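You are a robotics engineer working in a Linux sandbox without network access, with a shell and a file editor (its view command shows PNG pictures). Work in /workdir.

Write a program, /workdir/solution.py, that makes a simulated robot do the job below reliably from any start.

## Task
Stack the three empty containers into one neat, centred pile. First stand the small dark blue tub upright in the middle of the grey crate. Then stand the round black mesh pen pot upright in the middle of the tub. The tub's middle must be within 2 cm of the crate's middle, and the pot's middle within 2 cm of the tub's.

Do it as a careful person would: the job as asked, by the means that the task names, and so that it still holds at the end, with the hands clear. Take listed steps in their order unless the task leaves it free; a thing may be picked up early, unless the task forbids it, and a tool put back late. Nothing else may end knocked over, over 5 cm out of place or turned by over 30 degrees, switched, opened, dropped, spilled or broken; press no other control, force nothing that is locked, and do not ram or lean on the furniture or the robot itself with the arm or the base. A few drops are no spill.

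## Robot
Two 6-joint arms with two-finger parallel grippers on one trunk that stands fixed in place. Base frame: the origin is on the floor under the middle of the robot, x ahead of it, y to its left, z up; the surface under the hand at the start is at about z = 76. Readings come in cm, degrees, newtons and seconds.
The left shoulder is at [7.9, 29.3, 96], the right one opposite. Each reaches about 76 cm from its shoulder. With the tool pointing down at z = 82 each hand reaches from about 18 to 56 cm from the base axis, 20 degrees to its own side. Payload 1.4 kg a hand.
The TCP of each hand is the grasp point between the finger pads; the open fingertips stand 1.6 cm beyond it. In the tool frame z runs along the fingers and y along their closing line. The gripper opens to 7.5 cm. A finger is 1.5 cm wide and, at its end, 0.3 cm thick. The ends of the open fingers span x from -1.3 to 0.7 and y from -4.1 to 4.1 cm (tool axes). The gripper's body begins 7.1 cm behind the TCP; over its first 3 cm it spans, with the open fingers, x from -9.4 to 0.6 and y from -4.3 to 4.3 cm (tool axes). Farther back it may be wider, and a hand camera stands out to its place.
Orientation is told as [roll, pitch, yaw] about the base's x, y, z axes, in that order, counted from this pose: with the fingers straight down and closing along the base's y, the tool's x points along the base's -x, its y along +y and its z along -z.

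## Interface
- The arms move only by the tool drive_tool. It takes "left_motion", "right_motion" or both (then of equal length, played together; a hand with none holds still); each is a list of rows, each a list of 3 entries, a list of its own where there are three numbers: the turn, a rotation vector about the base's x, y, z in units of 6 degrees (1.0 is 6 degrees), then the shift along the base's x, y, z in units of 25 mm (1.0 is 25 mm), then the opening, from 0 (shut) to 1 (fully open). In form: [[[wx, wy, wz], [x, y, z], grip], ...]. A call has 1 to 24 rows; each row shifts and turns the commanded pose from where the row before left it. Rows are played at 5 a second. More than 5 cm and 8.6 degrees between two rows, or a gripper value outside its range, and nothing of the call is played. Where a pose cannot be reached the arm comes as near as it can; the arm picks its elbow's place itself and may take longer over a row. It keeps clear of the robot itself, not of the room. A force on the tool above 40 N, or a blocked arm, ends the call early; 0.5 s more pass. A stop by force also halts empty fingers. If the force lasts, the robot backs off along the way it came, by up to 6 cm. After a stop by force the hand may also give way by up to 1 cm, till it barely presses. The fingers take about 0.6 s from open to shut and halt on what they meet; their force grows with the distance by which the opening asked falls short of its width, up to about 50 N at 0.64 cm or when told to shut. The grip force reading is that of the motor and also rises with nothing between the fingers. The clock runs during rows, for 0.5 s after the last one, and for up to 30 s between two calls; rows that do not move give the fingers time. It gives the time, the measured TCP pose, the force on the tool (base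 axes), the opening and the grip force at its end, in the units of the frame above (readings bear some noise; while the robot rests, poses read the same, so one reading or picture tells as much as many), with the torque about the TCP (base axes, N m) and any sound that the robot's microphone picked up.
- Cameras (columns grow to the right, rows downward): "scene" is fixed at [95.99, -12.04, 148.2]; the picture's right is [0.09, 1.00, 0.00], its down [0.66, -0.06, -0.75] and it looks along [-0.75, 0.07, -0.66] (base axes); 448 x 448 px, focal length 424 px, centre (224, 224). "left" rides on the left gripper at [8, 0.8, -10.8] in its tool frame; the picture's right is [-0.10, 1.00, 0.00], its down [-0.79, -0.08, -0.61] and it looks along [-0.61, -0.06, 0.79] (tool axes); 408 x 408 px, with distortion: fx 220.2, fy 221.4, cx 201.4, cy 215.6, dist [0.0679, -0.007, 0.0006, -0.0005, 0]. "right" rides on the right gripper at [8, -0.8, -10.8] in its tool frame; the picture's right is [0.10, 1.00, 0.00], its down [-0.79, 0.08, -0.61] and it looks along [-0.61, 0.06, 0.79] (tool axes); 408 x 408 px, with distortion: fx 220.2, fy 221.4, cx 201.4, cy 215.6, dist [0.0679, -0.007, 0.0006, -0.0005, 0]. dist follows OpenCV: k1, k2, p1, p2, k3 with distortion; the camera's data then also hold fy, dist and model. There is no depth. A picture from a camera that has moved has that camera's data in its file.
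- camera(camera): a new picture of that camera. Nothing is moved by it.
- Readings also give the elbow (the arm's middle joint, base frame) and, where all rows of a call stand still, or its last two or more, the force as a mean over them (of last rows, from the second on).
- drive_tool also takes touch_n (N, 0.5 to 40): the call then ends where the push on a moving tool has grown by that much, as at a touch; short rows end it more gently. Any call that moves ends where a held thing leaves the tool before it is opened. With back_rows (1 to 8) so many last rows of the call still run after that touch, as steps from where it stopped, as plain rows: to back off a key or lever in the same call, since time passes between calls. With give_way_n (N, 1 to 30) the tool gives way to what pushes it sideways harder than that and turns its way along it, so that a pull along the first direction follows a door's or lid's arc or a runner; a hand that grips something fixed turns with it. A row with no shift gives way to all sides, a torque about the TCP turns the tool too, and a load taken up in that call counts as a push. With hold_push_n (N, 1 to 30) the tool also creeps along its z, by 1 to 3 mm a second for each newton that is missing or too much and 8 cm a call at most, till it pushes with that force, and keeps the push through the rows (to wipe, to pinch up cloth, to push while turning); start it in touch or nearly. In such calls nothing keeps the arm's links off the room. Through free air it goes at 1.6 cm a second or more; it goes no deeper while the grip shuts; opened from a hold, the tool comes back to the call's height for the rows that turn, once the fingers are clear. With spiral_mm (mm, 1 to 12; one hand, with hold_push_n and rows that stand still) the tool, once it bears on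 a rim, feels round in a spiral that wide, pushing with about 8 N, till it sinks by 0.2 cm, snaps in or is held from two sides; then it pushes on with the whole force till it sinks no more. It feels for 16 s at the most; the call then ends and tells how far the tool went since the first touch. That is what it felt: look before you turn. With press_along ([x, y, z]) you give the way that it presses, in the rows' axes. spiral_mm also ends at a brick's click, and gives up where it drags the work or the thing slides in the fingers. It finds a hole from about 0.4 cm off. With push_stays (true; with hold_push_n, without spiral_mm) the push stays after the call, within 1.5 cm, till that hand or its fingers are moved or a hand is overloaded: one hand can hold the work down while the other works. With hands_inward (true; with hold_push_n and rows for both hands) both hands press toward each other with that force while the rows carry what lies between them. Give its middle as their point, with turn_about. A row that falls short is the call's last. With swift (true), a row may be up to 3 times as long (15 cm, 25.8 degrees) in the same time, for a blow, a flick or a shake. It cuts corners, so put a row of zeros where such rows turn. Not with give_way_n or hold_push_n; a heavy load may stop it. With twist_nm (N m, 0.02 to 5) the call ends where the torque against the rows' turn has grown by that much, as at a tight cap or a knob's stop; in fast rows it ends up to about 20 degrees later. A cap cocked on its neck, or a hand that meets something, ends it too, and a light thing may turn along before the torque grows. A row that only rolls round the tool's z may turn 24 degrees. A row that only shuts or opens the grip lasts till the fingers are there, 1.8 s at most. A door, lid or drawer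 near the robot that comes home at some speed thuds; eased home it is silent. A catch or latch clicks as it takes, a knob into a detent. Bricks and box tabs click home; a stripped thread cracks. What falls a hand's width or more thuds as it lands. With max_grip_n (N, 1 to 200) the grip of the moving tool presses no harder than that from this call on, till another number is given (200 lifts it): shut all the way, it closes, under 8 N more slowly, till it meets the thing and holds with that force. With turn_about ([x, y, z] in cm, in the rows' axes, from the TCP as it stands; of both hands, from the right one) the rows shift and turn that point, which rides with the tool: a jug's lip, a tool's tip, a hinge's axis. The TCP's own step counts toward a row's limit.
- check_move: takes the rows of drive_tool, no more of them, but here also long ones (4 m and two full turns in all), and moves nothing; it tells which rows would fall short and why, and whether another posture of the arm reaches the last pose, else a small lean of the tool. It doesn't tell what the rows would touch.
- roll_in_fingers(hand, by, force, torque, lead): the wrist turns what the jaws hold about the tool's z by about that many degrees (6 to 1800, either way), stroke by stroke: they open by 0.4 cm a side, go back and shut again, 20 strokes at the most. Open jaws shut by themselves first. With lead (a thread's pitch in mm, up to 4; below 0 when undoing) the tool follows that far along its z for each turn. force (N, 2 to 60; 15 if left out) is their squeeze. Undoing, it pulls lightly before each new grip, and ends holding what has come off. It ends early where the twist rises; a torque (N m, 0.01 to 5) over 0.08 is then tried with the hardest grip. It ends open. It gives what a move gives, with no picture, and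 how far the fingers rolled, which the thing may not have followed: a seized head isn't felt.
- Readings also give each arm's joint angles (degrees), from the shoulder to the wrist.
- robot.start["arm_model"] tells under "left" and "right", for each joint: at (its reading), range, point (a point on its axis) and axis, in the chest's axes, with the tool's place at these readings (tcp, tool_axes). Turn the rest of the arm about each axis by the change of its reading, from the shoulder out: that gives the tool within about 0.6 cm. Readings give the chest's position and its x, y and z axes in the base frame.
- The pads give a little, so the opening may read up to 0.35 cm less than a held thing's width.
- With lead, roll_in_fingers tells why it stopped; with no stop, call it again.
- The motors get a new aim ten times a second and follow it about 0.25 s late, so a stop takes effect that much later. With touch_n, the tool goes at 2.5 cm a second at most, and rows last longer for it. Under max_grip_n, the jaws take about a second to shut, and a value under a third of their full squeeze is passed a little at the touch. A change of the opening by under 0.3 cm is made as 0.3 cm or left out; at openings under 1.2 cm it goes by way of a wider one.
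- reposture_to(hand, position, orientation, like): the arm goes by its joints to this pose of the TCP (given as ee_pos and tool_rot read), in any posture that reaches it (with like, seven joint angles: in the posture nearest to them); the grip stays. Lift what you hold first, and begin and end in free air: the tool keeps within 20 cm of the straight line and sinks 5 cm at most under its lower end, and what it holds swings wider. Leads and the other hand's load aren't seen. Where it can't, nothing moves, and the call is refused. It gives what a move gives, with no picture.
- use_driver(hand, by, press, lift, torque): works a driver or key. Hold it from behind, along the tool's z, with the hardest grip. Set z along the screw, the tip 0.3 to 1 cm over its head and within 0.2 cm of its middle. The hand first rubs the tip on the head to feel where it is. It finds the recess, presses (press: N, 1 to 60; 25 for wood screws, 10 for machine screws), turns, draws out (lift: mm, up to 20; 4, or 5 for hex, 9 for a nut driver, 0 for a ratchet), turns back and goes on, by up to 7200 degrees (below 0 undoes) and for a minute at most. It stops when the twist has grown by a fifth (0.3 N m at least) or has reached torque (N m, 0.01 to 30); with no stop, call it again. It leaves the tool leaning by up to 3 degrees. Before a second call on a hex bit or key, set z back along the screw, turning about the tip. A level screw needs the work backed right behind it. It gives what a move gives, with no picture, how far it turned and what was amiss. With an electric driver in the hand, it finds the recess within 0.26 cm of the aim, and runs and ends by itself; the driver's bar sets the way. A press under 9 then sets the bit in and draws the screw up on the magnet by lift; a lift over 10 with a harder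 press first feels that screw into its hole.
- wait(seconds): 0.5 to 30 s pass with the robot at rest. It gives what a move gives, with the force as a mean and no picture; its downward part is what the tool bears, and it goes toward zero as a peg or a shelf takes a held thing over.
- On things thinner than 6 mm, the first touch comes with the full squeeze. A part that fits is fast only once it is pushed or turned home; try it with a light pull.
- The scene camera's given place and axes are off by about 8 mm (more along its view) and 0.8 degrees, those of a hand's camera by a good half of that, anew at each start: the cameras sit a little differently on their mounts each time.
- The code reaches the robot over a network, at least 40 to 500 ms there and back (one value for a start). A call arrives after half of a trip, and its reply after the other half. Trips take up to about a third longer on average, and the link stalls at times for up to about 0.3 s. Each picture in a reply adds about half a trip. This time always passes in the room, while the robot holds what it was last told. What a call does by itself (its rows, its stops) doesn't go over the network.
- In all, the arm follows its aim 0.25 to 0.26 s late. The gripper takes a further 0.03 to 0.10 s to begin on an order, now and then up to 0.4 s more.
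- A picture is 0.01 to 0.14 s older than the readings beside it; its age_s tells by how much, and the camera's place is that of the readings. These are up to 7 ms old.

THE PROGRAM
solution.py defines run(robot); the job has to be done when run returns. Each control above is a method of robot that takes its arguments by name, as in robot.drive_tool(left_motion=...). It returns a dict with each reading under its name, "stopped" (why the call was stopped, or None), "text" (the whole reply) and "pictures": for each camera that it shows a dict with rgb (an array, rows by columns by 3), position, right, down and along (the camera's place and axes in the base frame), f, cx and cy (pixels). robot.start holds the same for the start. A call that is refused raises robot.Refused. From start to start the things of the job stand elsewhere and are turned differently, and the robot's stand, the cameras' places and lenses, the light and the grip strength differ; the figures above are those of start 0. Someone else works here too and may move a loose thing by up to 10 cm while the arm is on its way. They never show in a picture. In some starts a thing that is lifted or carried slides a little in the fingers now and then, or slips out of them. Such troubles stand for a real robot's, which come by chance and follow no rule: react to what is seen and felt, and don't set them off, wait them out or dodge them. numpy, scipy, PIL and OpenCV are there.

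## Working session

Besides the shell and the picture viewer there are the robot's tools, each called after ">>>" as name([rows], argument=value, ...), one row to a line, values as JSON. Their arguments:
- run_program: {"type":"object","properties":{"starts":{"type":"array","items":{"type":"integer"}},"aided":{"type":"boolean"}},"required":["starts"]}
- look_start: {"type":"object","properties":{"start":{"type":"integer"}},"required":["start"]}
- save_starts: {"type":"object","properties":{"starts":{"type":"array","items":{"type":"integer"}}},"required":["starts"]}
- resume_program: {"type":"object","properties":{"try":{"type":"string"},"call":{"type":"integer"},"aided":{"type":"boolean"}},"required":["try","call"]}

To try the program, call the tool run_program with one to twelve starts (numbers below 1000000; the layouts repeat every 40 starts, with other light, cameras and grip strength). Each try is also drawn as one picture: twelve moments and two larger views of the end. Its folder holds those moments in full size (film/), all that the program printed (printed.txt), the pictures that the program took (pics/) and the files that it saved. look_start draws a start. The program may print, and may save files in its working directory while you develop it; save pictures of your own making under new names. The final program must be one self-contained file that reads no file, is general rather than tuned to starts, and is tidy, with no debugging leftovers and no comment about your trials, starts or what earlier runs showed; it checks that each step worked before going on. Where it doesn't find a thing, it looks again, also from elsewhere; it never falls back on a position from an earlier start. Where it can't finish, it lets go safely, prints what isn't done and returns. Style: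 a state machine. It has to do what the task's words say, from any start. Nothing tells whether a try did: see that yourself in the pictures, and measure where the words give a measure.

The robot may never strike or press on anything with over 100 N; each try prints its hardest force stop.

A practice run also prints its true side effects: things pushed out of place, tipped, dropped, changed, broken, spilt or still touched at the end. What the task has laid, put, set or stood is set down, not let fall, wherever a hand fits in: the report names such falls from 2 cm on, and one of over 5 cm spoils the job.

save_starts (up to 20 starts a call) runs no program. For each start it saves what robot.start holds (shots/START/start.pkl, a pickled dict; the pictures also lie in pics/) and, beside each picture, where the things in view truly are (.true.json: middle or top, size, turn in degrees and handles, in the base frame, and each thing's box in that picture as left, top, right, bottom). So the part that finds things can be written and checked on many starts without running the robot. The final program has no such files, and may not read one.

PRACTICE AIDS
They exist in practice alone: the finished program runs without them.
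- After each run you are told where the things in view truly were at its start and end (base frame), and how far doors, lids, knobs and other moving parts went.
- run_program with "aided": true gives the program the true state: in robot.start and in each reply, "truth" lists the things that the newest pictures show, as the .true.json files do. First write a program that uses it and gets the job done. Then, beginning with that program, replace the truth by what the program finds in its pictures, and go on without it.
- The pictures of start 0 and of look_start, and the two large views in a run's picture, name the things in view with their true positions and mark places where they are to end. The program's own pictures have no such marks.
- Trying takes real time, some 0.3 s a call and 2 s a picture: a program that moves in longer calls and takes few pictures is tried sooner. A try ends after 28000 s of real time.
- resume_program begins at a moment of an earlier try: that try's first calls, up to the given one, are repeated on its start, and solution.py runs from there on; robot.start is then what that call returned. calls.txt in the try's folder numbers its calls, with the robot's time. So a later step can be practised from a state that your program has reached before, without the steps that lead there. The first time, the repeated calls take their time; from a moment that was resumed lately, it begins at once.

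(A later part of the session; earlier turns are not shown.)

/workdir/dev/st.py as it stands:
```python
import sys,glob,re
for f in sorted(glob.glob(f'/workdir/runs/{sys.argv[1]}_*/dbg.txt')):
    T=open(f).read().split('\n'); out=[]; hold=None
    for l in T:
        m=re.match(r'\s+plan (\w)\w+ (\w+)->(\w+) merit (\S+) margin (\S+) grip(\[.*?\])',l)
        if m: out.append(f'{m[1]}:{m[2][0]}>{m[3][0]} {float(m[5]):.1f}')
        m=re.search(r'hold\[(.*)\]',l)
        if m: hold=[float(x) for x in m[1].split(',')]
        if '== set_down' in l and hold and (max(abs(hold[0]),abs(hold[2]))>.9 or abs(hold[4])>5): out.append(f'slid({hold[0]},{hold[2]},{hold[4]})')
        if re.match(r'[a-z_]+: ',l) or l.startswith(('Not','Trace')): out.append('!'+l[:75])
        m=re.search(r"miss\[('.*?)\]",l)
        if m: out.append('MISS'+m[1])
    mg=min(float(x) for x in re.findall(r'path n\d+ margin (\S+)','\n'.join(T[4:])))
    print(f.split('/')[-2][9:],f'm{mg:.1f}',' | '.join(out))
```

```bash
cd /workdir && rm -rf src_v2 && cp -r src src_v2 && python3 dev/st.py 013; grep -c "reach" runs/013_*/dbg.txt; ls runs/013_start30 | head -50
```

```text
114 m1.4 l:t>c 2.8 | l:t>c 2.8 | r:p>t 3.0
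115 m1.4 l:t>c 2.8 | l:t>c 2.6 | l:t>c 2.4 | slid(1.4,1.0,-9.6) | r:p>t 3.0
116 m1.4 l:t>c 2.2 | r:p>t 3.0
117 m1.4 l:t>c 2.7 | r:p>t 3.0 | r:p>t 2.6
119 m1.3 l:t>c 2.6 | l:t>c 2.7 | r:p>t 2.8 | slid(0.3,1.3,-6.0)
120 m1.4 l:t>c 2.1 | l:t>c 2.7 | l:t>c 2.7 | r:p>t 3.0
121 m1.4 l:t>c 2.7 | r:p>t 3.0 | slid(0.3,1.8,-0.8)
122 m1.3 l:t>N 3.0 | l:t>c 2.4 | r:p>t 2.8
123 m1.4 l:t>N 3.0 | l:t>c 2.7 | r:p>t 3.0
124 m1.4 l:t>c 2.3 | l:t>c 2.4 | l:t>c 2.4 | r:p>t 3.0
125 m1.4 l:t>N 3.0 | l:t>c 2.6 | r:p>t 2.6
30 m1.4 l:t>c 2.6 | l:t>c 2.6 | l:t>c 2.6 | slid(0.5,-1.2,-4.0) | r:p>t 3.0
runs/013_start114/dbg.txt:0
runs/013_start115/dbg.txt:0
runs/013_start116/dbg.txt:0
runs/013_start117/dbg.txt:0
runs/013_start119/dbg.txt:0
runs/013_start120/dbg.txt:0
runs/013_start121/dbg.txt:0
runs/013_start122/dbg.txt:0
runs/013_start123/dbg.txt:0
runs/013_start124/dbg.txt:0
runs/013_start125/dbg.txt:0
runs/013_start30/dbg.txt:0
calls.txt
dbg.txt
film
film.png
log.pkl
look01_survey_left.jpg
look01_survey_right.jpg
look01_survey_scene.jpg
look02_approach_left.jpg
look02_approach_scene.jpg
look03_approach_left.jpg
look03_approach_scene.jpg
look04_approach_left.jpg
look04_approach_scene.jpg
look05_approach_left.jpg
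look05_approach_scene.jpg
look06_grasp_left.jpg
look06_grasp_scene.jpg
look07_lift_left.jpg
look07_lift_scene.jpg
look08_carry_left.jpg
look08_carry_scene.jpg
look09_carry_left.jpg
look09_carry_scene.jpg
look10_align_left.jpg
look10_align_scene.jpg
look11_align_left.jpg
look11_align_scene.jpg
look12_inspect_left.jpg
look12_inspect_scene.jpg
look13_approach_right.jpg
look13_approach_scene.jpg
look14_approach_right.jpg
look14_approach_scene.jpg
look15_grasp_right.jpg
look15_grasp_scene.jpg
look16_lift_right.jpg
look16_lift_scene.jpg
look17_carry_right.jpg
look17_carry_scene.jpg
look18_carry_right.jpg
look18_carry_scene.jpg
look19_align_right.jpg
look19_align_scene.jpg
look20_inspect_right.jpg
look20_inspect_scene.jpg
look21_finish_left.jpg
look21_finish_right.jpg
look21_finish_scene.jpg
pics
```

View /workdir/runs/013_start30/film.png

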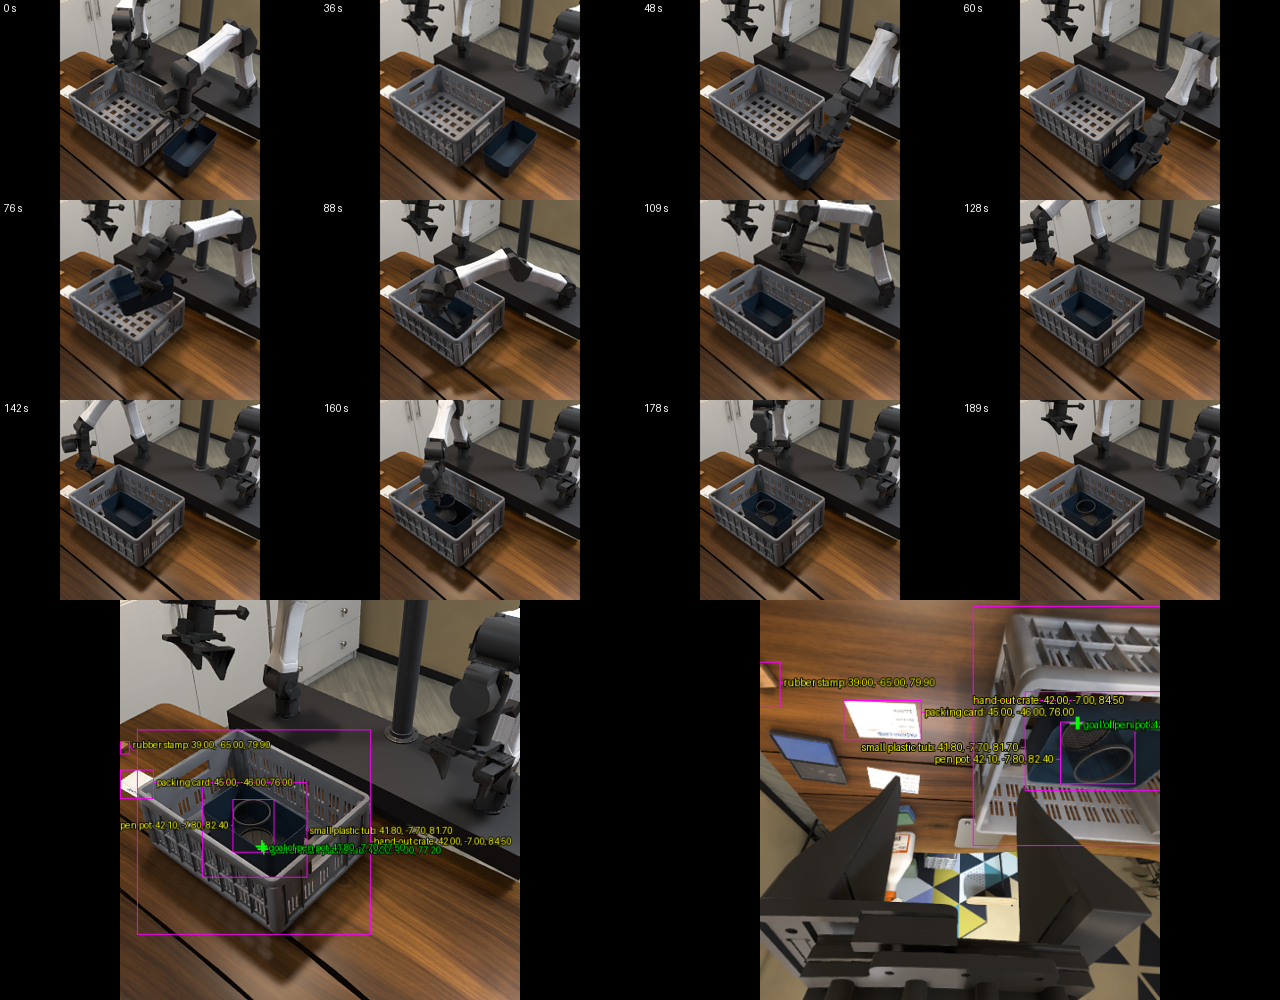

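>>> run_program(starts=[126,127,128,129,130,131,132,133,134,135,136,137], aided=true)

```text
start 126: the program ran to its end; ended at 223 s after 113 calls; force stops 0; side effects: none; picture: runs/014_start126/film.png
truly, at the start (base frame, cm): small plastic tub middle [44.0, 29.0, 80.5], turned 0.0 degrees; crate top [47.0, -2.0, 77.2], turned -90.0 degrees; pen pot middle [38.0, -32.0, 80.9], turned -90.0 degrees; small plastic tub top [44.0, 29.0, 76.3], turned 0.0 degrees; hand-out crate middle [47.0, -2.0, 84.5], turned -90.0 degrees; wet wipe pack middle [33.4, 78.8, 78.5], turned -40.0 degrees; travel wipe sachet middle [35.3, 83.8, 81.5], turned -78.0 degrees; wet wipe pack middle [50.2, 80.9, 83.6], turned -7.0 degrees; wet wipe pack middle [41.4, 85.9, 78.5], turned -37.0 degrees; wet wipe pack middle [60.8, 76.2, 78.5], turned -4.0 degrees; wet wipe pack middle [59.2, 86.5, 87.6], turned -88.0 degrees; wet wipe pack middle [49.7, 94.8, 83.4], turned -165.0 degrees
truly, at the end (base frame, cm): small plastic tub middle [47.0, -2.0, 81.7], turned -91.0 degrees; pen pot middle [47.0, -1.8, 82.4], turned -76.0 degrees; packing card middle [50.0, -41.0, 76.0], turned -86.0 degrees; rubber stamp middle [44.0, -60.0, 79.9], turned -80.0 degrees; hand-out crate middle [47.0, -2.0, 84.5], turned -90.0 degrees
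truly, parts that move: kitchen scale tare button slides from 0 (shut) to 2 (open) mm: -0 at the start, -0 to -0 on the way, -0 at the end
Done: the tub is 0.1 cm off the crate's middle, the pot 0.2 cm off the tub's.

start 127: the program ran to its end; ended at 190 s after 81 calls; force stops 0; side effects: none; picture: runs/014_start127/film.png
truly, at the start (base frame, cm): small plastic tub middle [39.0, 24.0, 80.5], turned 0.0 degrees; crate top [42.0, -7.0, 77.2], turned -90.0 degrees; pen pot middle [33.0, -37.0, 80.9], turned -90.0 degrees; small plastic tub top [39.0, 24.0, 76.3], turned 0.0 degrees; hand-out crate middle [42.0, -7.0, 84.5], turned -90.0 degrees; packing card middle [45.0, -46.0, 76.0], turned -86.0 degrees
truly, at the end (base frame, cm): small plastic tub middle [42.0, -7.2, 81.7], turned 0.0 degrees; pen pot middle [42.5, -6.8, 82.4], turned -90.0 degrees; packing card middle [45.0, -46.0, 76.0], turned -86.0 degrees; hand-out crate middle [42.0, -7.0, 84.5], turned -90.0 degrees; rubber stamp middle [39.0, -65.0, 79.9], turned -80.0 degrees
Done: the tub is 0.2 cm off the crate's middle, the pot 0.6 cm off the tub's.

start 128: the program ran to its end; ended at 206 s after 112 calls; force stops 0; side effects: none; picture: runs/014_start128/film.png
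truly, at the start (base frame, cm): small plastic tub middle [49.0, 24.0, 80.5], turned 0.0 degrees; crate top [52.0, -7.0, 77.2], turned -90.0 degrees; pen pot middle [43.0, -37.0, 80.9], turned -90.0 degrees; small plastic tub top [49.0, 24.0, 76.3], turned 0.0 degrees; hand-out crate middle [52.0, -7.0, 84.5], turned -90.0 degrees
truly, at the end (base frame, cm): small plastic tub middle [52.0, -7.0, 81.7], turned -91.0 degrees; pen pot middle [52.3, -7.0, 82.4], turned -77.0 degrees; packing card middle [55.0, -46.0, 76.0], turned -86.0 degrees; hand-out crate middle [52.0, -7.0, 84.5], turned -90.0 degrees
truly, parts that move: kitchen scale tare button slides from 0 (shut) to 2 (open) mm: -0 at the start, -0 to -0 on the way, -0 at the end
Done: the tub is 0.1 cm off the crate's middle, the pot 0.2 cm off the tub's.

start 129: the program ran to its end; ended at 246 s after 109 calls; force stops 0; side effects: none; picture: runs/014_start129/film.png
truly, at the start (base frame, cm): small plastic tub middle [49.0, 39.0, 80.5], turned 0.0 degrees; crate top [52.0, 8.0, 77.2], turned -90.0 degrees; pen pot middle [43.0, -22.0, 80.9], turned -90.0 degrees; small plastic tub top [49.0, 39.0, 76.3], turned 0.0 degrees; hand-out crate middle [52.0, 8.0, 84.5], turned -90.0 degrees; wet wipe pack middle [38.4, 88.8, 78.5], turned -40.0 degrees
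truly, at the end (base frame, cm): small plastic tub middle [51.9, 8.2, 81.7], turned -91.0 degrees; pen pot middle [52.0, 8.1, 82.4], turned -74.0 degrees; rubber stamp middle [49.0, -50.0, 79.9], turned -80.0 degrees; packing card middle [55.0, -31.0, 76.0], turned -86.0 degrees; hand-out crate middle [52.0, 8.0, 84.5], turned -90.0 degrees
truly, parts that move: kitchen scale tare button slides from 0 (shut) to 2 (open) mm: -0 at the start, -0 to -0 on the way, -0 at the end
Done: the tub is 0.2 cm off the crate's middle, the pot 0.6 cm off the tub's.

start 130: the program ran to its end; ended at 116 s after 66 calls; force stops 17, the hardest at 40 N; side effects: none; picture: runs/014_start130/film.png
truly, at the start (base frame, cm): small plastic tub middle [39.0, 24.0, 80.5], turned 0.0 degrees; crate top [42.0, -7.0, 77.2], turned -90.0 degrees; pen pot middle [33.0, -37.0, 80.9], turned -90.0 degrees; small plastic tub top [39.0, 24.0, 76.3], turned 0.0 degrees; hand-out crate middle [42.0, -7.0, 84.5], turned -90.0 degrees; packing card middle [45.0, -46.0, 76.0], turned -86.0 degrees
truly, at the end (base frame, cm): small plastic tub middle [44.4, -7.6, 81.7], turned -98.0 degrees; pen pot middle [33.0, -37.0, 80.9], turned -90.0 degrees; small plastic tub top [44.4, -7.6, 77.5], turned -98.0 degrees; packing card middle [45.0, -46.0, 76.0], turned -86.0 degrees; hand-out crate middle [42.0, -7.0, 84.5], turned -90.0 degrees; rubber stamp middle [39.0, -65.0, 79.9], turned -80.0 degrees
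truly, parts that move: kitchen scale tare button slides from 0 (shut) to 2 (open) mm: -0 at the start, -0 to -0 on the way, -0 at the end
are from after the stop); the commanded pose is now the measured one
recover: the left arm stopped in row 3 (left hand): the force on the tool passed its limit at 40 N (the readings are from after the stop); the commanded pose is now the measured one
recover: the left arm stopped in row 2 (left hand): the force on the tool passed its limit at 40 N (the readings are from after the stop); the commanded pose is now the measured one
recover: the left arm stopped in row 3 (left hand): the force on the tool passed its limit at 40 N (the readings are from after the stop); the commanded pose is now the measured one
recover: the left arm stopped in row 5 (left hand): the force on the tool passed its limit at 40 N (the readings are from after the stop); the commanded pose is now the measured one
recover: the left arm stopped in row 3 (left hand): the force on the tool passed its limit at 40 N (the readings are from after the stop); the commanded pose is now the measured one
recover: the left arm stopped in row 4 (left hand): the force on the tool passed its limit at 40 N (the readings are from after the stop); the commanded pose is now the measured one
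recover: the left arm stopped in row 3 (left hand): the force on the tool passed its limit at 40 N (the readings are from after the stop); the commanded pose is now the measured one
recover: the left arm stopped in row 3 (left hand): the force on the tool passed its limit at 40 N (the readings are from after the stop); the commanded pose is now the measured one
recover: the left arm stopped in row 4 (left hand): the force on the tool passed its limit at 40 N (the readings are from after the stop); the commanded pose is now the measured one
recover: the left arm stopped in row 3 (left hand): the force on the tool passed its limit at 40 N (the readings are from after the stop); the commanded pose is now the measured one
recover: the left arm stopped in row 4 (left hand): the force on the tool passed its limit at 40 N (the readings are from after the stop); the commanded pose is now the measured one
recover: the left arm stopped in row 3 (left hand): the force on the tool passed its limit at 40 N (the readings are from after the stop); the commanded pose is now the measured one
recover: the left arm stopped in row 3 (left hand): the force on the tool passed its limit at 40 N (the readings are from after the stop); the commanded pose is now the measured one
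Not done: the pot is not seen standing in the middle of the tub.

start 131: the program ran to its end; ended at 164 s after 86 calls; force stops 0; side effects: none; picture: runs/014_start131/film.png
truly, at the start (base frame, cm): small plastic tub middle [44.0, 39.0, 80.5], turned 0.0 degrees; crate top [47.0, 8.0, 77.2], turned -90.0 degrees; pen pot middle [38.0, -22.0, 80.9], turned -90.0 degrees; small plastic tub top [44.0, 39.0, 76.3], turned 0.0 degrees; hand-out crate middle [47.0, 8.0, 84.5], turned -90.0 degrees; packing card middle [50.0, -31.0, 76.0], turned -86.0 degrees
truly, at the end (base frame, cm): small plastic tub middle [46.7, 8.0, 81.7], turned -91.0 degrees; pen pot middle [46.6, 7.9, 82.4], turned -93.0 degrees; rubber stamp middle [44.0, -50.0, 79.9], turned -80.0 degrees; packing card middle [50.0, -31.0, 76.0], turned -86.0 degrees; hand-out crate middle [47.0, 8.0, 84.5], turned -90.0 degrees
truly, parts that move: kitchen scale tare button slides from 0 (shut) to 2 (open) mm: -0 at the start, -0 to -0 on the way, -0 at the end
Done: the tub is 0.3 cm off the crate's middle, the pot 0.3 cm off the tub's.

start 132: the program ran to its end; ended at 213 s after 114 calls; force stops 0; side effects: none; picture: runs/014_start132/film.png
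truly, at the start (base frame, cm): small plastic tub middle [44.0, 24.0, 80.5], turned 0.0 degrees; crate top [47.0, -7.0, 77.2], turned -90.0 degrees; pen pot middle [38.0, -37.0, 80.9], turned -90.0 degrees; small plastic tub top [44.0, 24.0, 76.3], turned 0.0 degrees; hand-out crate middle [47.0, -7.0, 84.5], turned -90.0 degrees; wet wipe pack middle [33.4, 73.8, 78.5], turned -40.0 degrees; travel wipe sachet middle [35.3, 78.8, 81.5], turned -78.0 degrees; wet wipe pack middle [50.2, 75.9, 83.6], turned -7.0 degrees; wet wipe pack middle [41.4, 80.9, 78.5], turned -37.0 degrees; wet wipe pack middle [60.8, 71.2, 78.5], turned -4.0 degrees; packing card middle [50.0, -46.0, 76.0], turned -86.0 degrees; wet wipe pack middle [59.2, 81.5, 87.6], turned -88.0 degrees; wet wipe pack middle [49.7, 89.8, 83.4], turned -165.0 degrees
truly, at the end (base frame, cm): small plastic tub middle [47.0, -7.0, 81.7], turned -90.0 degrees; pen pot middle [47.1, -6.9, 82.4], turned -94.0 degrees; hand-out crate middle [47.0, -7.0, 84.5], turned -90.0 degrees; packing card middle [50.0, -46.0, 76.0], turned -86.0 degrees
truly, parts that move: kitchen scale tare button slides from 0 (shut) to 2 (open) mm: -0 at the start, -0 to -0 on the way, -0 at the end
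Done: the tub is 0.1 cm off the crate's middle, the pot 0.3 cm off the tub's.

start 133: the program ran to its end; ended at 190 s after 83 calls; force stops 0; side effects: none; picture: runs/014_start133/film.png
truly, at the start (base frame, cm): small plastic tub middle [39.0, 29.0, 80.5], turned 0.0 degrees; crate top [42.0, -2.0, 77.2], turned -90.0 degrees; pen pot middle [33.0, -32.0, 80.9], turned -90.0 degrees; small plastic tub top [39.0, 29.0, 76.3], turned 0.0 degrees; hand-out crate middle [42.0, -2.0, 84.5], turned -90.0 degrees; packing card middle [45.0, -41.0, 76.0], turned -86.0 degrees
truly, at the end (base frame, cm): small plastic tub middle [41.8, -2.2, 81.7], turned -91.0 degrees; crate top [42.0, -2.0, 77.2], turned -90.0 degrees; pen pot middle [42.0, -2.2, 82.4], turned -91.0 degrees; small plastic tub top [41.8, -2.2, 77.5], turned -91.0 degrees; packing card middle [45.0, -41.0, 76.0], turned -86.0 degrees; hand-out crate middle [42.0, -2.0, 84.5], turned -90.0 degrees; rubber stamp middle [39.0, -60.0, 79.9], turned -80.0 degrees
truly, parts that move: kitchen scale tare button slides from 0 (shut) to 2 (open) mm: -0 at the start, -0 to -0 on the way, -0 at the end
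Done: the tub is 0.3 cm off the crate's middle, the pot 0.2 cm off the tub's.

start 134: the program ran to its end; ended at 223 s after 115 calls; force stops 0; side effects: none; picture: runs/014_start134/film.png
truly, at the start (base frame, cm): small plastic tub middle [54.0, 24.0, 80.5], turned 0.0 degrees; crate top [57.0, -7.0, 77.2], turned -90.0 degrees; pen pot middle [48.0, -37.0, 80.9], turned -90.0 degrees; small plastic tub top [54.0, 24.0, 76.3], turned 0.0 degrees; hand-out crate middle [57.0, -7.0, 84.5], turned -90.0 degrees; wet wipe pack middle [43.4, 73.8, 78.5], turned -40.0 degrees; travel wipe sachet middle [45.3, 78.8, 81.5], turned -78.0 degrees; wet wipe pack middle [51.4, 80.9, 78.5], turned -37.0 degrees; wet wipe pack middle [60.2, 75.9, 83.6], turned -7.0 degrees
truly, at the end (base frame, cm): small plastic tub middle [57.1, -7.1, 81.7], turned -90.0 degrees; pen pot middle [57.4, -7.0, 82.4], turned -71.0 degrees
truly, parts that move: kitchen scale tare button slides from 0 (shut) to 2 (open) mm: -0 at the start, -0 to -0 on the way, -0 at the end
Done: the tub is 0.4 cm off the crate's middle, the pot 0.2 cm off the tub's.

start 135: the program ran to its end; ended at 195 s after 86 calls; force stops 0; side effects: none; picture: runs/014_start135/film.png
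truly, at the start (base frame, cm): small plastic tub middle [44.0, 24.0, 80.5], turned 0.0 degrees; crate top [47.0, -7.0, 77.2], turned -90.0 degrees; pen pot middle [38.0, -37.0, 80.9], turned -90.0 degrees; small plastic tub top [44.0, 24.0, 76.3], turned 0.0 degrees; hand-out crate middle [47.0, -7.0, 84.5], turned -90.0 degrees; wet wipe pack middle [33.4, 73.8, 78.5], turned -40.0 degrees; travel wipe sachet middle [35.3, 78.8, 81.5], turned -78.0 degrees; wet wipe pack middle [50.2, 75.9, 83.6], turned -7.0 degrees; wet wipe pack middle [41.4, 80.9, 78.5], turned -37.0 degrees; packing card middle [50.0, -46.0, 76.0], turned -86.0 degrees
truly, at the end (base frame, cm): small plastic tub middle [47.2, -7.2, 81.7], turned -91.0 degrees; pen pot middle [47.5, -6.8, 82.4], turned -86.0 degrees; hand-out crate middle [47.0, -7.0, 84.5], turned -90.0 degrees; packing card middle [50.0, -46.0, 76.0], turned -86.0 degrees
truly, parts that move: kitchen scale tare button slides from 0 (shut) to 2 (open) mm: -0 at the start, -0 to -0 on the way, -0 at the end
Done: the tub is 0.2 cm off the crate's middle, the pot 0.1 cm off the tub's.

start 136: the program ran to its end; ended at 169 s after 84 calls; force stops 0; side effects: none; picture: runs/014_start136/film.png
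truly, at the start (base frame, cm): small plastic tub middle [39.0, 29.0, 80.5], turned 0.0 degrees; crate top [42.0, -2.0, 77.2], turned -90.0 degrees; pen pot middle [33.0, -32.0, 80.9], turned -90.0 degrees; small plastic tub top [39.0, 29.0, 76.3], turned 0.0 degrees; hand-out crate middle [42.0, -2.0, 84.5], turned -90.0 degrees; packing card middle [45.0, -41.0, 76.0], turned -86.0 degrees
truly, at the end (base frame, cm): small plastic tub middle [41.7, -2.1, 81.7], turned -90.0 degrees; crate top [42.0, -2.0, 77.2], turned -90.0 degrees; pen pot middle [41.6, -2.0, 82.4], turned -96.0 degrees; small plastic tub top [41.7, -2.1, 77.5], turned -90.0 degrees; packing card middle [45.0, -41.0, 76.0], turned -86.0 degrees; hand-out crate middle [42.0, -2.0, 84.5], turned -90.0 degrees; rubber stamp middle [39.0, -60.0, 79.9], turned -80.0 degrees
truly, parts that move: kitchen scale tare button slides from 0 (shut) to 2 (open) mm: -0 at the start, -0 to -0 on the way, -0 at the end
Done: the tub is 0.3 cm off the crate's middle, the pot 0.1 cm off the tub's.

start 137: the program ran to its end; ended at 203 s after 89 calls; force stops 0; side effects: none; picture: runs/014_start137/film.png
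truly, at the start (base frame, cm): small plastic tub middle [44.0, 34.0, 80.5], turned 0.0 degrees; crate top [47.0, 3.0, 77.2], turned -90.0 degrees; pen pot middle [38.0, -27.0, 80.9], turned -90.0 degrees; small plastic tub top [44.0, 34.0, 76.3], turned 0.0 degrees; hand-out crate middle [47.0, 3.0, 84.5], turned -90.0 degrees; wet wipe pack middle [33.4, 83.8, 78.5], turned -40.0 degrees; packing card middle [50.0, -36.0, 76.0], turned -86.0 degrees
truly, at the end (base frame, cm): small plastic tub middle [47.4, 2.7, 81.7], turned -91.0 degrees; crate top [47.0, 3.0, 77.2], turned -90.0 degrees; pen pot middle [47.7, 3.1, 82.4], turned -91.0 degrees; small plastic tub top [47.4, 2.7, 77.5], turned -91.0 degrees; packing card middle [50.0, -36.0, 76.0], turned -86.0 degrees; rubber stamp middle [44.0, -55.0, 79.9], turned -80.0 degrees; hand-out crate middle [47.0, 3.0, 84.5], turned -90.0 degrees
truly, parts that move: kitchen scale tare button slides from 0 (shut) to 2 (open) mm: -0 at the start, -0 to -0 on the way, -0 at the end
Done: the tub is 0.6 cm off the crate's middle, the pot 0.6 cm off the tub's.
```

```bash
cd /workdir && python3 dev/st.py 014
```

```text
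126 m1.3 l:t>N 3.0 | l:t>c 2.7 | r:p>t 3.0 | r:p>t 2.7
127 m1.4 l:t>c 2.8 | r:p>t 3.0
128 m1.3 l:t>N 3.0 | l:t>c 2.7 | r:p>t 2.8
129 m1.3 l:t>N 3.0 | l:t>c 2.5 | r:p>t 2.1
130 m2.7 l:t>c 2.7 | !set_down: the left arm stopped in row 8 (left hand): the force on the tool  | !recover: the left arm stopped in row 3 (left hand): the force on the tool p | !recover: the left arm stopped in row 3 (left hand): the force on the tool p | !recover: the left arm stopped in row 3 (left hand): the force on the tool p | !recover: the left arm stopped in row 2 (left hand): the force on the tool p | !recover: the left arm stopped in row 3 (left hand): the force on the tool p | !recover: the left arm stopped in row 5 (left hand): the force on the tool p | !recover: the left arm stopped in row 3 (left hand): the force on the tool p | !recover: the left arm stopped in row 4 (left hand): the force on the tool p | !recover: the left arm stopped in row 3 (left hand): the force on the tool p | !recover: the left arm stopped in row 3 (left hand): the force on the tool p | !recover: the left arm stopped in row 4 (left hand): the force on the tool p | !recover: the left arm stopped in row 3 (left hand): the force on the tool p | !recover: the left arm stopped in row 4 (left hand): the force on the tool p | !recover: the left arm stopped in row 3 (left hand): the force on the tool p | !recover: the left arm stopped in row 3 (left hand): the force on the tool p | !Not done: the pot is not seen standing in the middle of the tub.
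131 m1.4 l:t>c 2.6 | r:p>t 2.5
132 m1.4 l:t>N 3.0 | l:t>c 2.5 | r:p>t 3.0 | r:p>t 3.0
133 m1.4 l:t>c 2.7 | l:t>c 2.7 | r:p>t 2.9
134 m1.3 l:t>N 3.0 | l:t>N 3.0 | l:t>N 3.0 | l:t>c 2.6 | r:p>t 2.5
135 m1.4 l:t>N 3.0 | l:t>c 2.7 | r:p>t 3.0
136 m1.4 l:t>c 2.7 | l:t>c 2.4 | r:p>t 3.0
137 m1.4 l:t>c 2.6 | l:t>c 2.6 | r:p>t 3.0
```

```bash
cd /workdir && cut -c1-260 runs/014_start130/dbg.txt | sed -n 1,200p | grep -v "^recover" | awk 'NR>18' | head -75
```

```text
    #18 l n3 [39.6, 30.1, 84.0] [-3.9, -40.5, 1.1] F[-0.3, 0.2, 1.5] w0.25 t47.2 
 == lift t47.2 cpu29
    #19 l n4 [38.8, 30.1, 86.4] [-3.7, -38.6, 1.0] F[-0.4, -0.2, -2.9] w0.25 t48.6 
  look5 [] miss[] c[42.4, -7.0, 84.5]e[0.4, -0.0, 0.0] t[38.2, 24.0, 82.7]e[0.2, 0.2, -0.2]tilt2/2 p[33.7, -36.8, 80.9]e[0.7, 0.2, 0.0] h[0.0, -0.2, -1.9][1.5, 6.0, -2.0] sc0.72/409 st0.79/130 sp0.82/159 lc0.37/7 lt0.88/61 1.3s hold[0.2, 0.0, -0.3, -0.4, -0.7,
 == carry t48.6 cpu31
   path n43 margin 2.70 start 0.3 mid 3.1 spare 4.6 1.7 top 106 to [48.4, -7.6, 86.6, -6.4, -34.2, -86.9] 1.0s
    #22 l n24 [45.4, 9.9, 106.8] [-6.0, -36.6, -19.1] F[-4.9, 1.7, -3.8] w0.25 t56.6 
    #23 l n4 [46.3, 4.9, 104.2] [-5.1, -35.9, -28.7] F[-0.4, 0.3, -0.4] w0.25 t58.0 
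  look6 ['c'] miss[] c[42.4, -7.1, 84.5]e[0.4, -0.1, 0.0] t[42.9, 1.4, 100.9]e[0.1, -0.1, -0.2]tilt5/5 p[33.7, -36.9, 80.9]e[0.7, 0.1, 0.0] h[0.4, 1.2, -1.7][0.5, 5.5, -2.2] sc0.68/368 st0.64/137 sp0.81/159 lc0.80/58 lt0.67/59 4.3s hold[0.4, 0.0, -0.6, -0.4, 0
   path n14 margin 2.70 start 1.5 mid 3.2 spare 5.5 1.1 top 103 to [48.3, -8.0, 86.5, -6.3, -35.4, -87.1] 0.2s
    #26 l n14 [48.1, -9.2, 88.9] [-2.0, -41.2, -90.7] F[-13.2, 7.7, -1.8] w0.25 t66.2 
  look7 [] miss[] c[42.4, -7.1, 84.5]e[0.4, -0.1, 0.0] t[43.2, -5.9, 85.5]e[2.2, 0.1, 0.8]tilt1/6 p[33.7, -36.9, 80.9]e[0.7, 0.1, 0.0] h[1.0, 1.6, -1.5][-0.4, 5.7, -4.3] sc0.65/303 st0.60/66 sp0.81/159 lc0.12/41 lt0.63/56 1.5s hold[1.4, 0.0, -1.2, -0.5, -0.0, 
 == align t66.2 cpu38
    #29 l n4 [47.3, -10.3, 85.8] [-4.4, -39.9, -91.5] F[-11.8, 7.8, -2.0] w0.25 t69.4 
    #30 l n1 [47.3, -10.7, 85.6] [-4.4, -40.8, -92.0] F[8.7, -5.3, 0.2] w0.25 t70.2 
    #31 l n1 [47.2, -10.8, 85.3] [-4.4, -40.9, -91.9] F[10.0, -6.4, -0.5] w0.25 t71.1 
  look8 [] miss[] c[42.5, -7.2, 84.5]e[0.5, -0.2, 0.0] t[41.7, -7.7, 82.4]e[0.6, -0.1, -0.3]tilt3/6 p[33.8, -37.0, 80.9]e[0.8, 0.0, 0.0] h[0.5, 2.1, -1.4][2.2, 3.8, -4.8] sc0.64/285 st0.64/66 sp0.81/158 lc0.74/63 lt0.69/58 1.4s hold[0.5, 0.0, -0.6, -0.7, -0.5,
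    #34 l n2 [47.7, -10.2, 86.0] [-1.6, -38.6, -92.5] F[11.2, -7.8, -0.8] w0.25 t73.8 
    #35 l n1 [47.9, -10.2, 86.8] [-0.7, -39.0, -93.0] F[-4.2, 4.0, -2.6] w0.25 t74.6 
    #36 l n1 [48.0, -10.3, 86.9] [-0.3, -38.9, -93.2] F[-4.1, 2.4, -1.6] w0.25 t75.4 
  look9 [] miss[] c[42.5, -7.3, 84.5]e[0.5, -0.3, 0.0] t[42.7, -7.2, 83.8]e[0.7, -0.1, -0.2]tilt1/2 p[33.8, -37.0, 80.9]e[0.8, 0.0, 0.0] h[0.6, 2.1, -1.3][3.2, 3.2, -4.7] sc0.66/290 st0.72/67 sp0.82/158 lc0.89/57 lt0.68/58 1.6s hold[0.5, 0.0, -0.5, -0.5, -0.4,
    #39 l n1 [47.6, -10.0, 84.5] [-1.5, -36.8, -91.5] F[13.6, -9.6, -1.2] w0.25 t78.1 
    #40 l n2 [47.9, -10.1, 86.2] [0.4, -37.9, -92.7] F[-2.8, 3.1, -2.8] w0.25 t79.1 
  look10 [] miss[] c[42.4, -7.3, 84.5]e[0.4, -0.3, 0.0] t[43.1, -7.1, 83.2]e[1.0, 0.0, 0.1]tilt1/1 p[33.7, -37.0, 80.9]e[0.7, 0.0, 0.0] h[0.8, 2.1, -1.4][3.8, 3.3, -4.9] sc0.65/284 st0.69/67 sp0.82/158 lc0.92/48 lt0.72/58 1.1s hold[0.4, 0.2, -0.8, -1.5, -0.4, 
 == set_down t79.1 cpu42
    #43 l n4 [48.0, -10.3, 85.0] [0.8, -38.1, -92.9] F[13.7, -8.1, -1.1] w0.25 t82.0 
    #44 l n1 [48.0, -10.2, 84.9] [0.9, -38.2, -93.0] F[-2.3, 2.0, -0.6] w0.25 t82.8 
    #45 l n1 [47.9, -10.3, 85.0] [1.1, -38.3, -93.0] F[9.8, -5.7, 0.9] w0.25 t83.7 
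    #46 l n1 [47.9, -10.2, 85.0] [1.2, -38.3, -93.1] F[9.3, -4.6, 1.7] w0.25 t84.5 
    #47 l n3 [48.0, -10.3, 84.7] [1.4, -38.4, -93.3] F[6.3, -3.9, -0.7] w2.15 t85.9 
    #48 l n8 [46.8, -9.3, 88.8] [-4.1, -35.3, -89.8] F[0.9, -0.5, -0.2] w2.15 t88.5 stopped in row 8 (left hand): the force on the tool passed its limit at 40 N (the readings are from after the stop); the commanded pose is now the measured one left hand out of
set_down: the left arm stopped in row 8 (left hand): the force on the tool passed its limit at 40 N (the readings are from after the stop); the commanded pose is now the measured one
 == recover t88.5 cpu42
    #49 l n4 [46.3, -8.9, 86.7] [-6.5, -33.7, -88.3] F[-2.3, 2.1, -3.1] w2.15 t89.5 stopped in row 3 (left hand): the force on the tool passed its limit at 40 N (the readings are from after the stop); the commanded pose is now the measured one left hand out of
 == recover t89.5 cpu42
    #50 l n6 [45.3, -8.2, 84.9] [-9.9, -31.4, -86.6] F[9.1, -6.5, -1.6] w2.15 t90.5 stopped in row 3 (left hand): the force on the tool passed its limit at 40 N (the readings are from after the stop); the commanded pose is now the measured one left hand out of
 == recover t90.5 cpu42
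    #51 l n8 [44.9, -7.9, 84.1] [-11.5, -30.2, -85.8] F[1.5, -1.5, -1.8] w2.15 t91.7 stopped in row 3 (left hand): the force on the tool passed its limit at 40 N (the readings are from after the stop); the commanded pose is now the measured one left hand out o
 == recover t91.7 cpu42
    #52 l n9 [44.8, -7.9, 83.3] [-11.9, -29.9, -85.6] F[9.8, -8.1, -2.5] w2.15 t92.7 stopped in row 2 (left hand): the force on the tool passed its limit at 40 N (the readings are from after the stop); the commanded pose is now the measured one
 == recover t92.7 cpu42
    #53 l n9 [44.2, -7.4, 82.1] [-13.7, -28.3, -84.9] F[-3.0, 2.8, -5.5] w2.15 t94.1 stopped in row 3 (left hand): the force on the tool passed its limit at 40 N (the readings are from after the stop); the commanded pose is now the measured one left hand out o
 == recover t94.1 cpu42
    #54 l n11 [45.1, -7.9, 84.2] [-10.8, -30.3, -86.2] F[4.6, -4.9, -2.5] w2.15 t95.6 stopped in row 5 (left hand): the force on the tool passed its limit at 40 N (the readings are from after the stop); the commanded pose is now the measured one left hand out 
 == recover t95.6 cpu42
    #55 l n8 [45.3, -8.1, 84.1] [-10.1, -30.7, -86.6] F[4.4, -3.8, -2.1] w2.15 t96.6 stopped in row 3 (left hand): the force on the tool passed its limit at 40 N (the readings are from after the stop); the commanded pose is now the measured one left hand out o
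 == recover t96.6 cpu42
    #56 l n9 [45.1, -7.8, 83.8] [-10.9, -30.1, -86.2] F[-3.6, 2.4, -3.2] w2.15 t97.9 stopped in row 4 (left hand): the force on the tool passed its limit at 40 N (the readings are from after the stop); the commanded pose is now the measured one left hand out o
 == recover t97.9 cpu42
    #57 l n9 [45.2, -7.7, 82.8] [-10.8, -29.6, -86.3] F[-2.4, 2.8, -2.1] w2.15 t98.9 stopped in row 3 (left hand): the force on the tool passed its limit at 40 N (the readings are from after the stop); the commanded pose is now the measured one left hand out o
 == recover t98.9 cpu42
    #58 l n10 [45.2, -7.6, 82.7] [-10.8, -29.1, -86.3] F[-1.7, 1.1, -1.3] w2.15 t100.2 stopped in row 3 (left hand): the force on the tool passed its limit at 40 N (the readings are from after the stop); the commanded pose is now the measured one
 == recover t100.2 cpu42
    #59 l n10 [45.3, -7.6, 82.4] [-10.8, -29.0, -86.2] F[8.1, -6.0, -2.2] w2.15 t101.4 stopped in row 4 (left hand): the force on the tool passed its limit at 40 N (the readings are from after the stop); the commanded pose is now the measured one left hand out
 == recover t101.4 cpu42
    #60 l n10 [44.4, -6.7, 81.1] [-13.6, -26.7, -85.0] F[-11.3, 8.2, -2.3] w2.15 t103.0 stopped in row 3 (left hand): the force on the tool passed its limit at 40 N (the readings are from after the stop); the commanded pose is now the measured one left hand ou
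 == recover t103.0 cpu42
    #61 l n11 [45.7, -7.7, 82.2] [-9.7, -29.5, -86.8] F[3.5, -2.1, -1.5] w2.15 t104.3 stopped in row 4 (left hand): the force on the tool passed its limit at 40 N (the readings are from after the stop); the commanded pose is now the measured one
 == recover t104.3 cpu42
    #62 l n10 [45.3, -7.4, 82.1] [-10.9, -28.6, -86.2] F[-0.5, 0.3, -0.3] w2.15 t105.4 stopped in row 3 (left hand): the force on the tool passed its limit at 40 N (the readings are from after the stop); the commanded pose is now the measured one left hand out
 == recover t105.4 cpu42
    #63 l n10 [44.7, -6.9, 81.3] [-12.8, -27.1, -85.3] F[-4.5, 3.5, -1.0] w2.15 t106.6 stopped in row 3 (left hand): the force on the tool passed its limit at 40 N (the readings are from after the stop); the commanded pose is now the measured one
 == give_up t106.6 cpu42
    #64 l n11 [45.0, -7.2, 81.5] [-11.9, -27.8, -85.8] F[-0.1, -0.7, -1.3] w2.15 t107.7 stopped in row 3 (left hand): the force on the tool passed its limit at 40 N (the readings are from after the stop); the commanded pose is now the measured one
   path n33 margin 2.86 start -0.6 mid 3.2 spare 0.4 2.5 top 107 to [28.0, 32.1, 107.0, 0.0, -18.0, 0.0] 0.4s
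    #65 l n24 [32.7, 17.0, 102.7] [1.8, -21.7, -30.4] F[-0.1, -0.7, -0.6] w2.15 t113.5 
    #66 l n10 [27.8, 30.4, 108.3] [5.9, -21.0, -6.0] F[0.7, -1.2, -2.2] w2.15 t116.2 
Not done: the pot is not seen standing in the middle of the tub.
```

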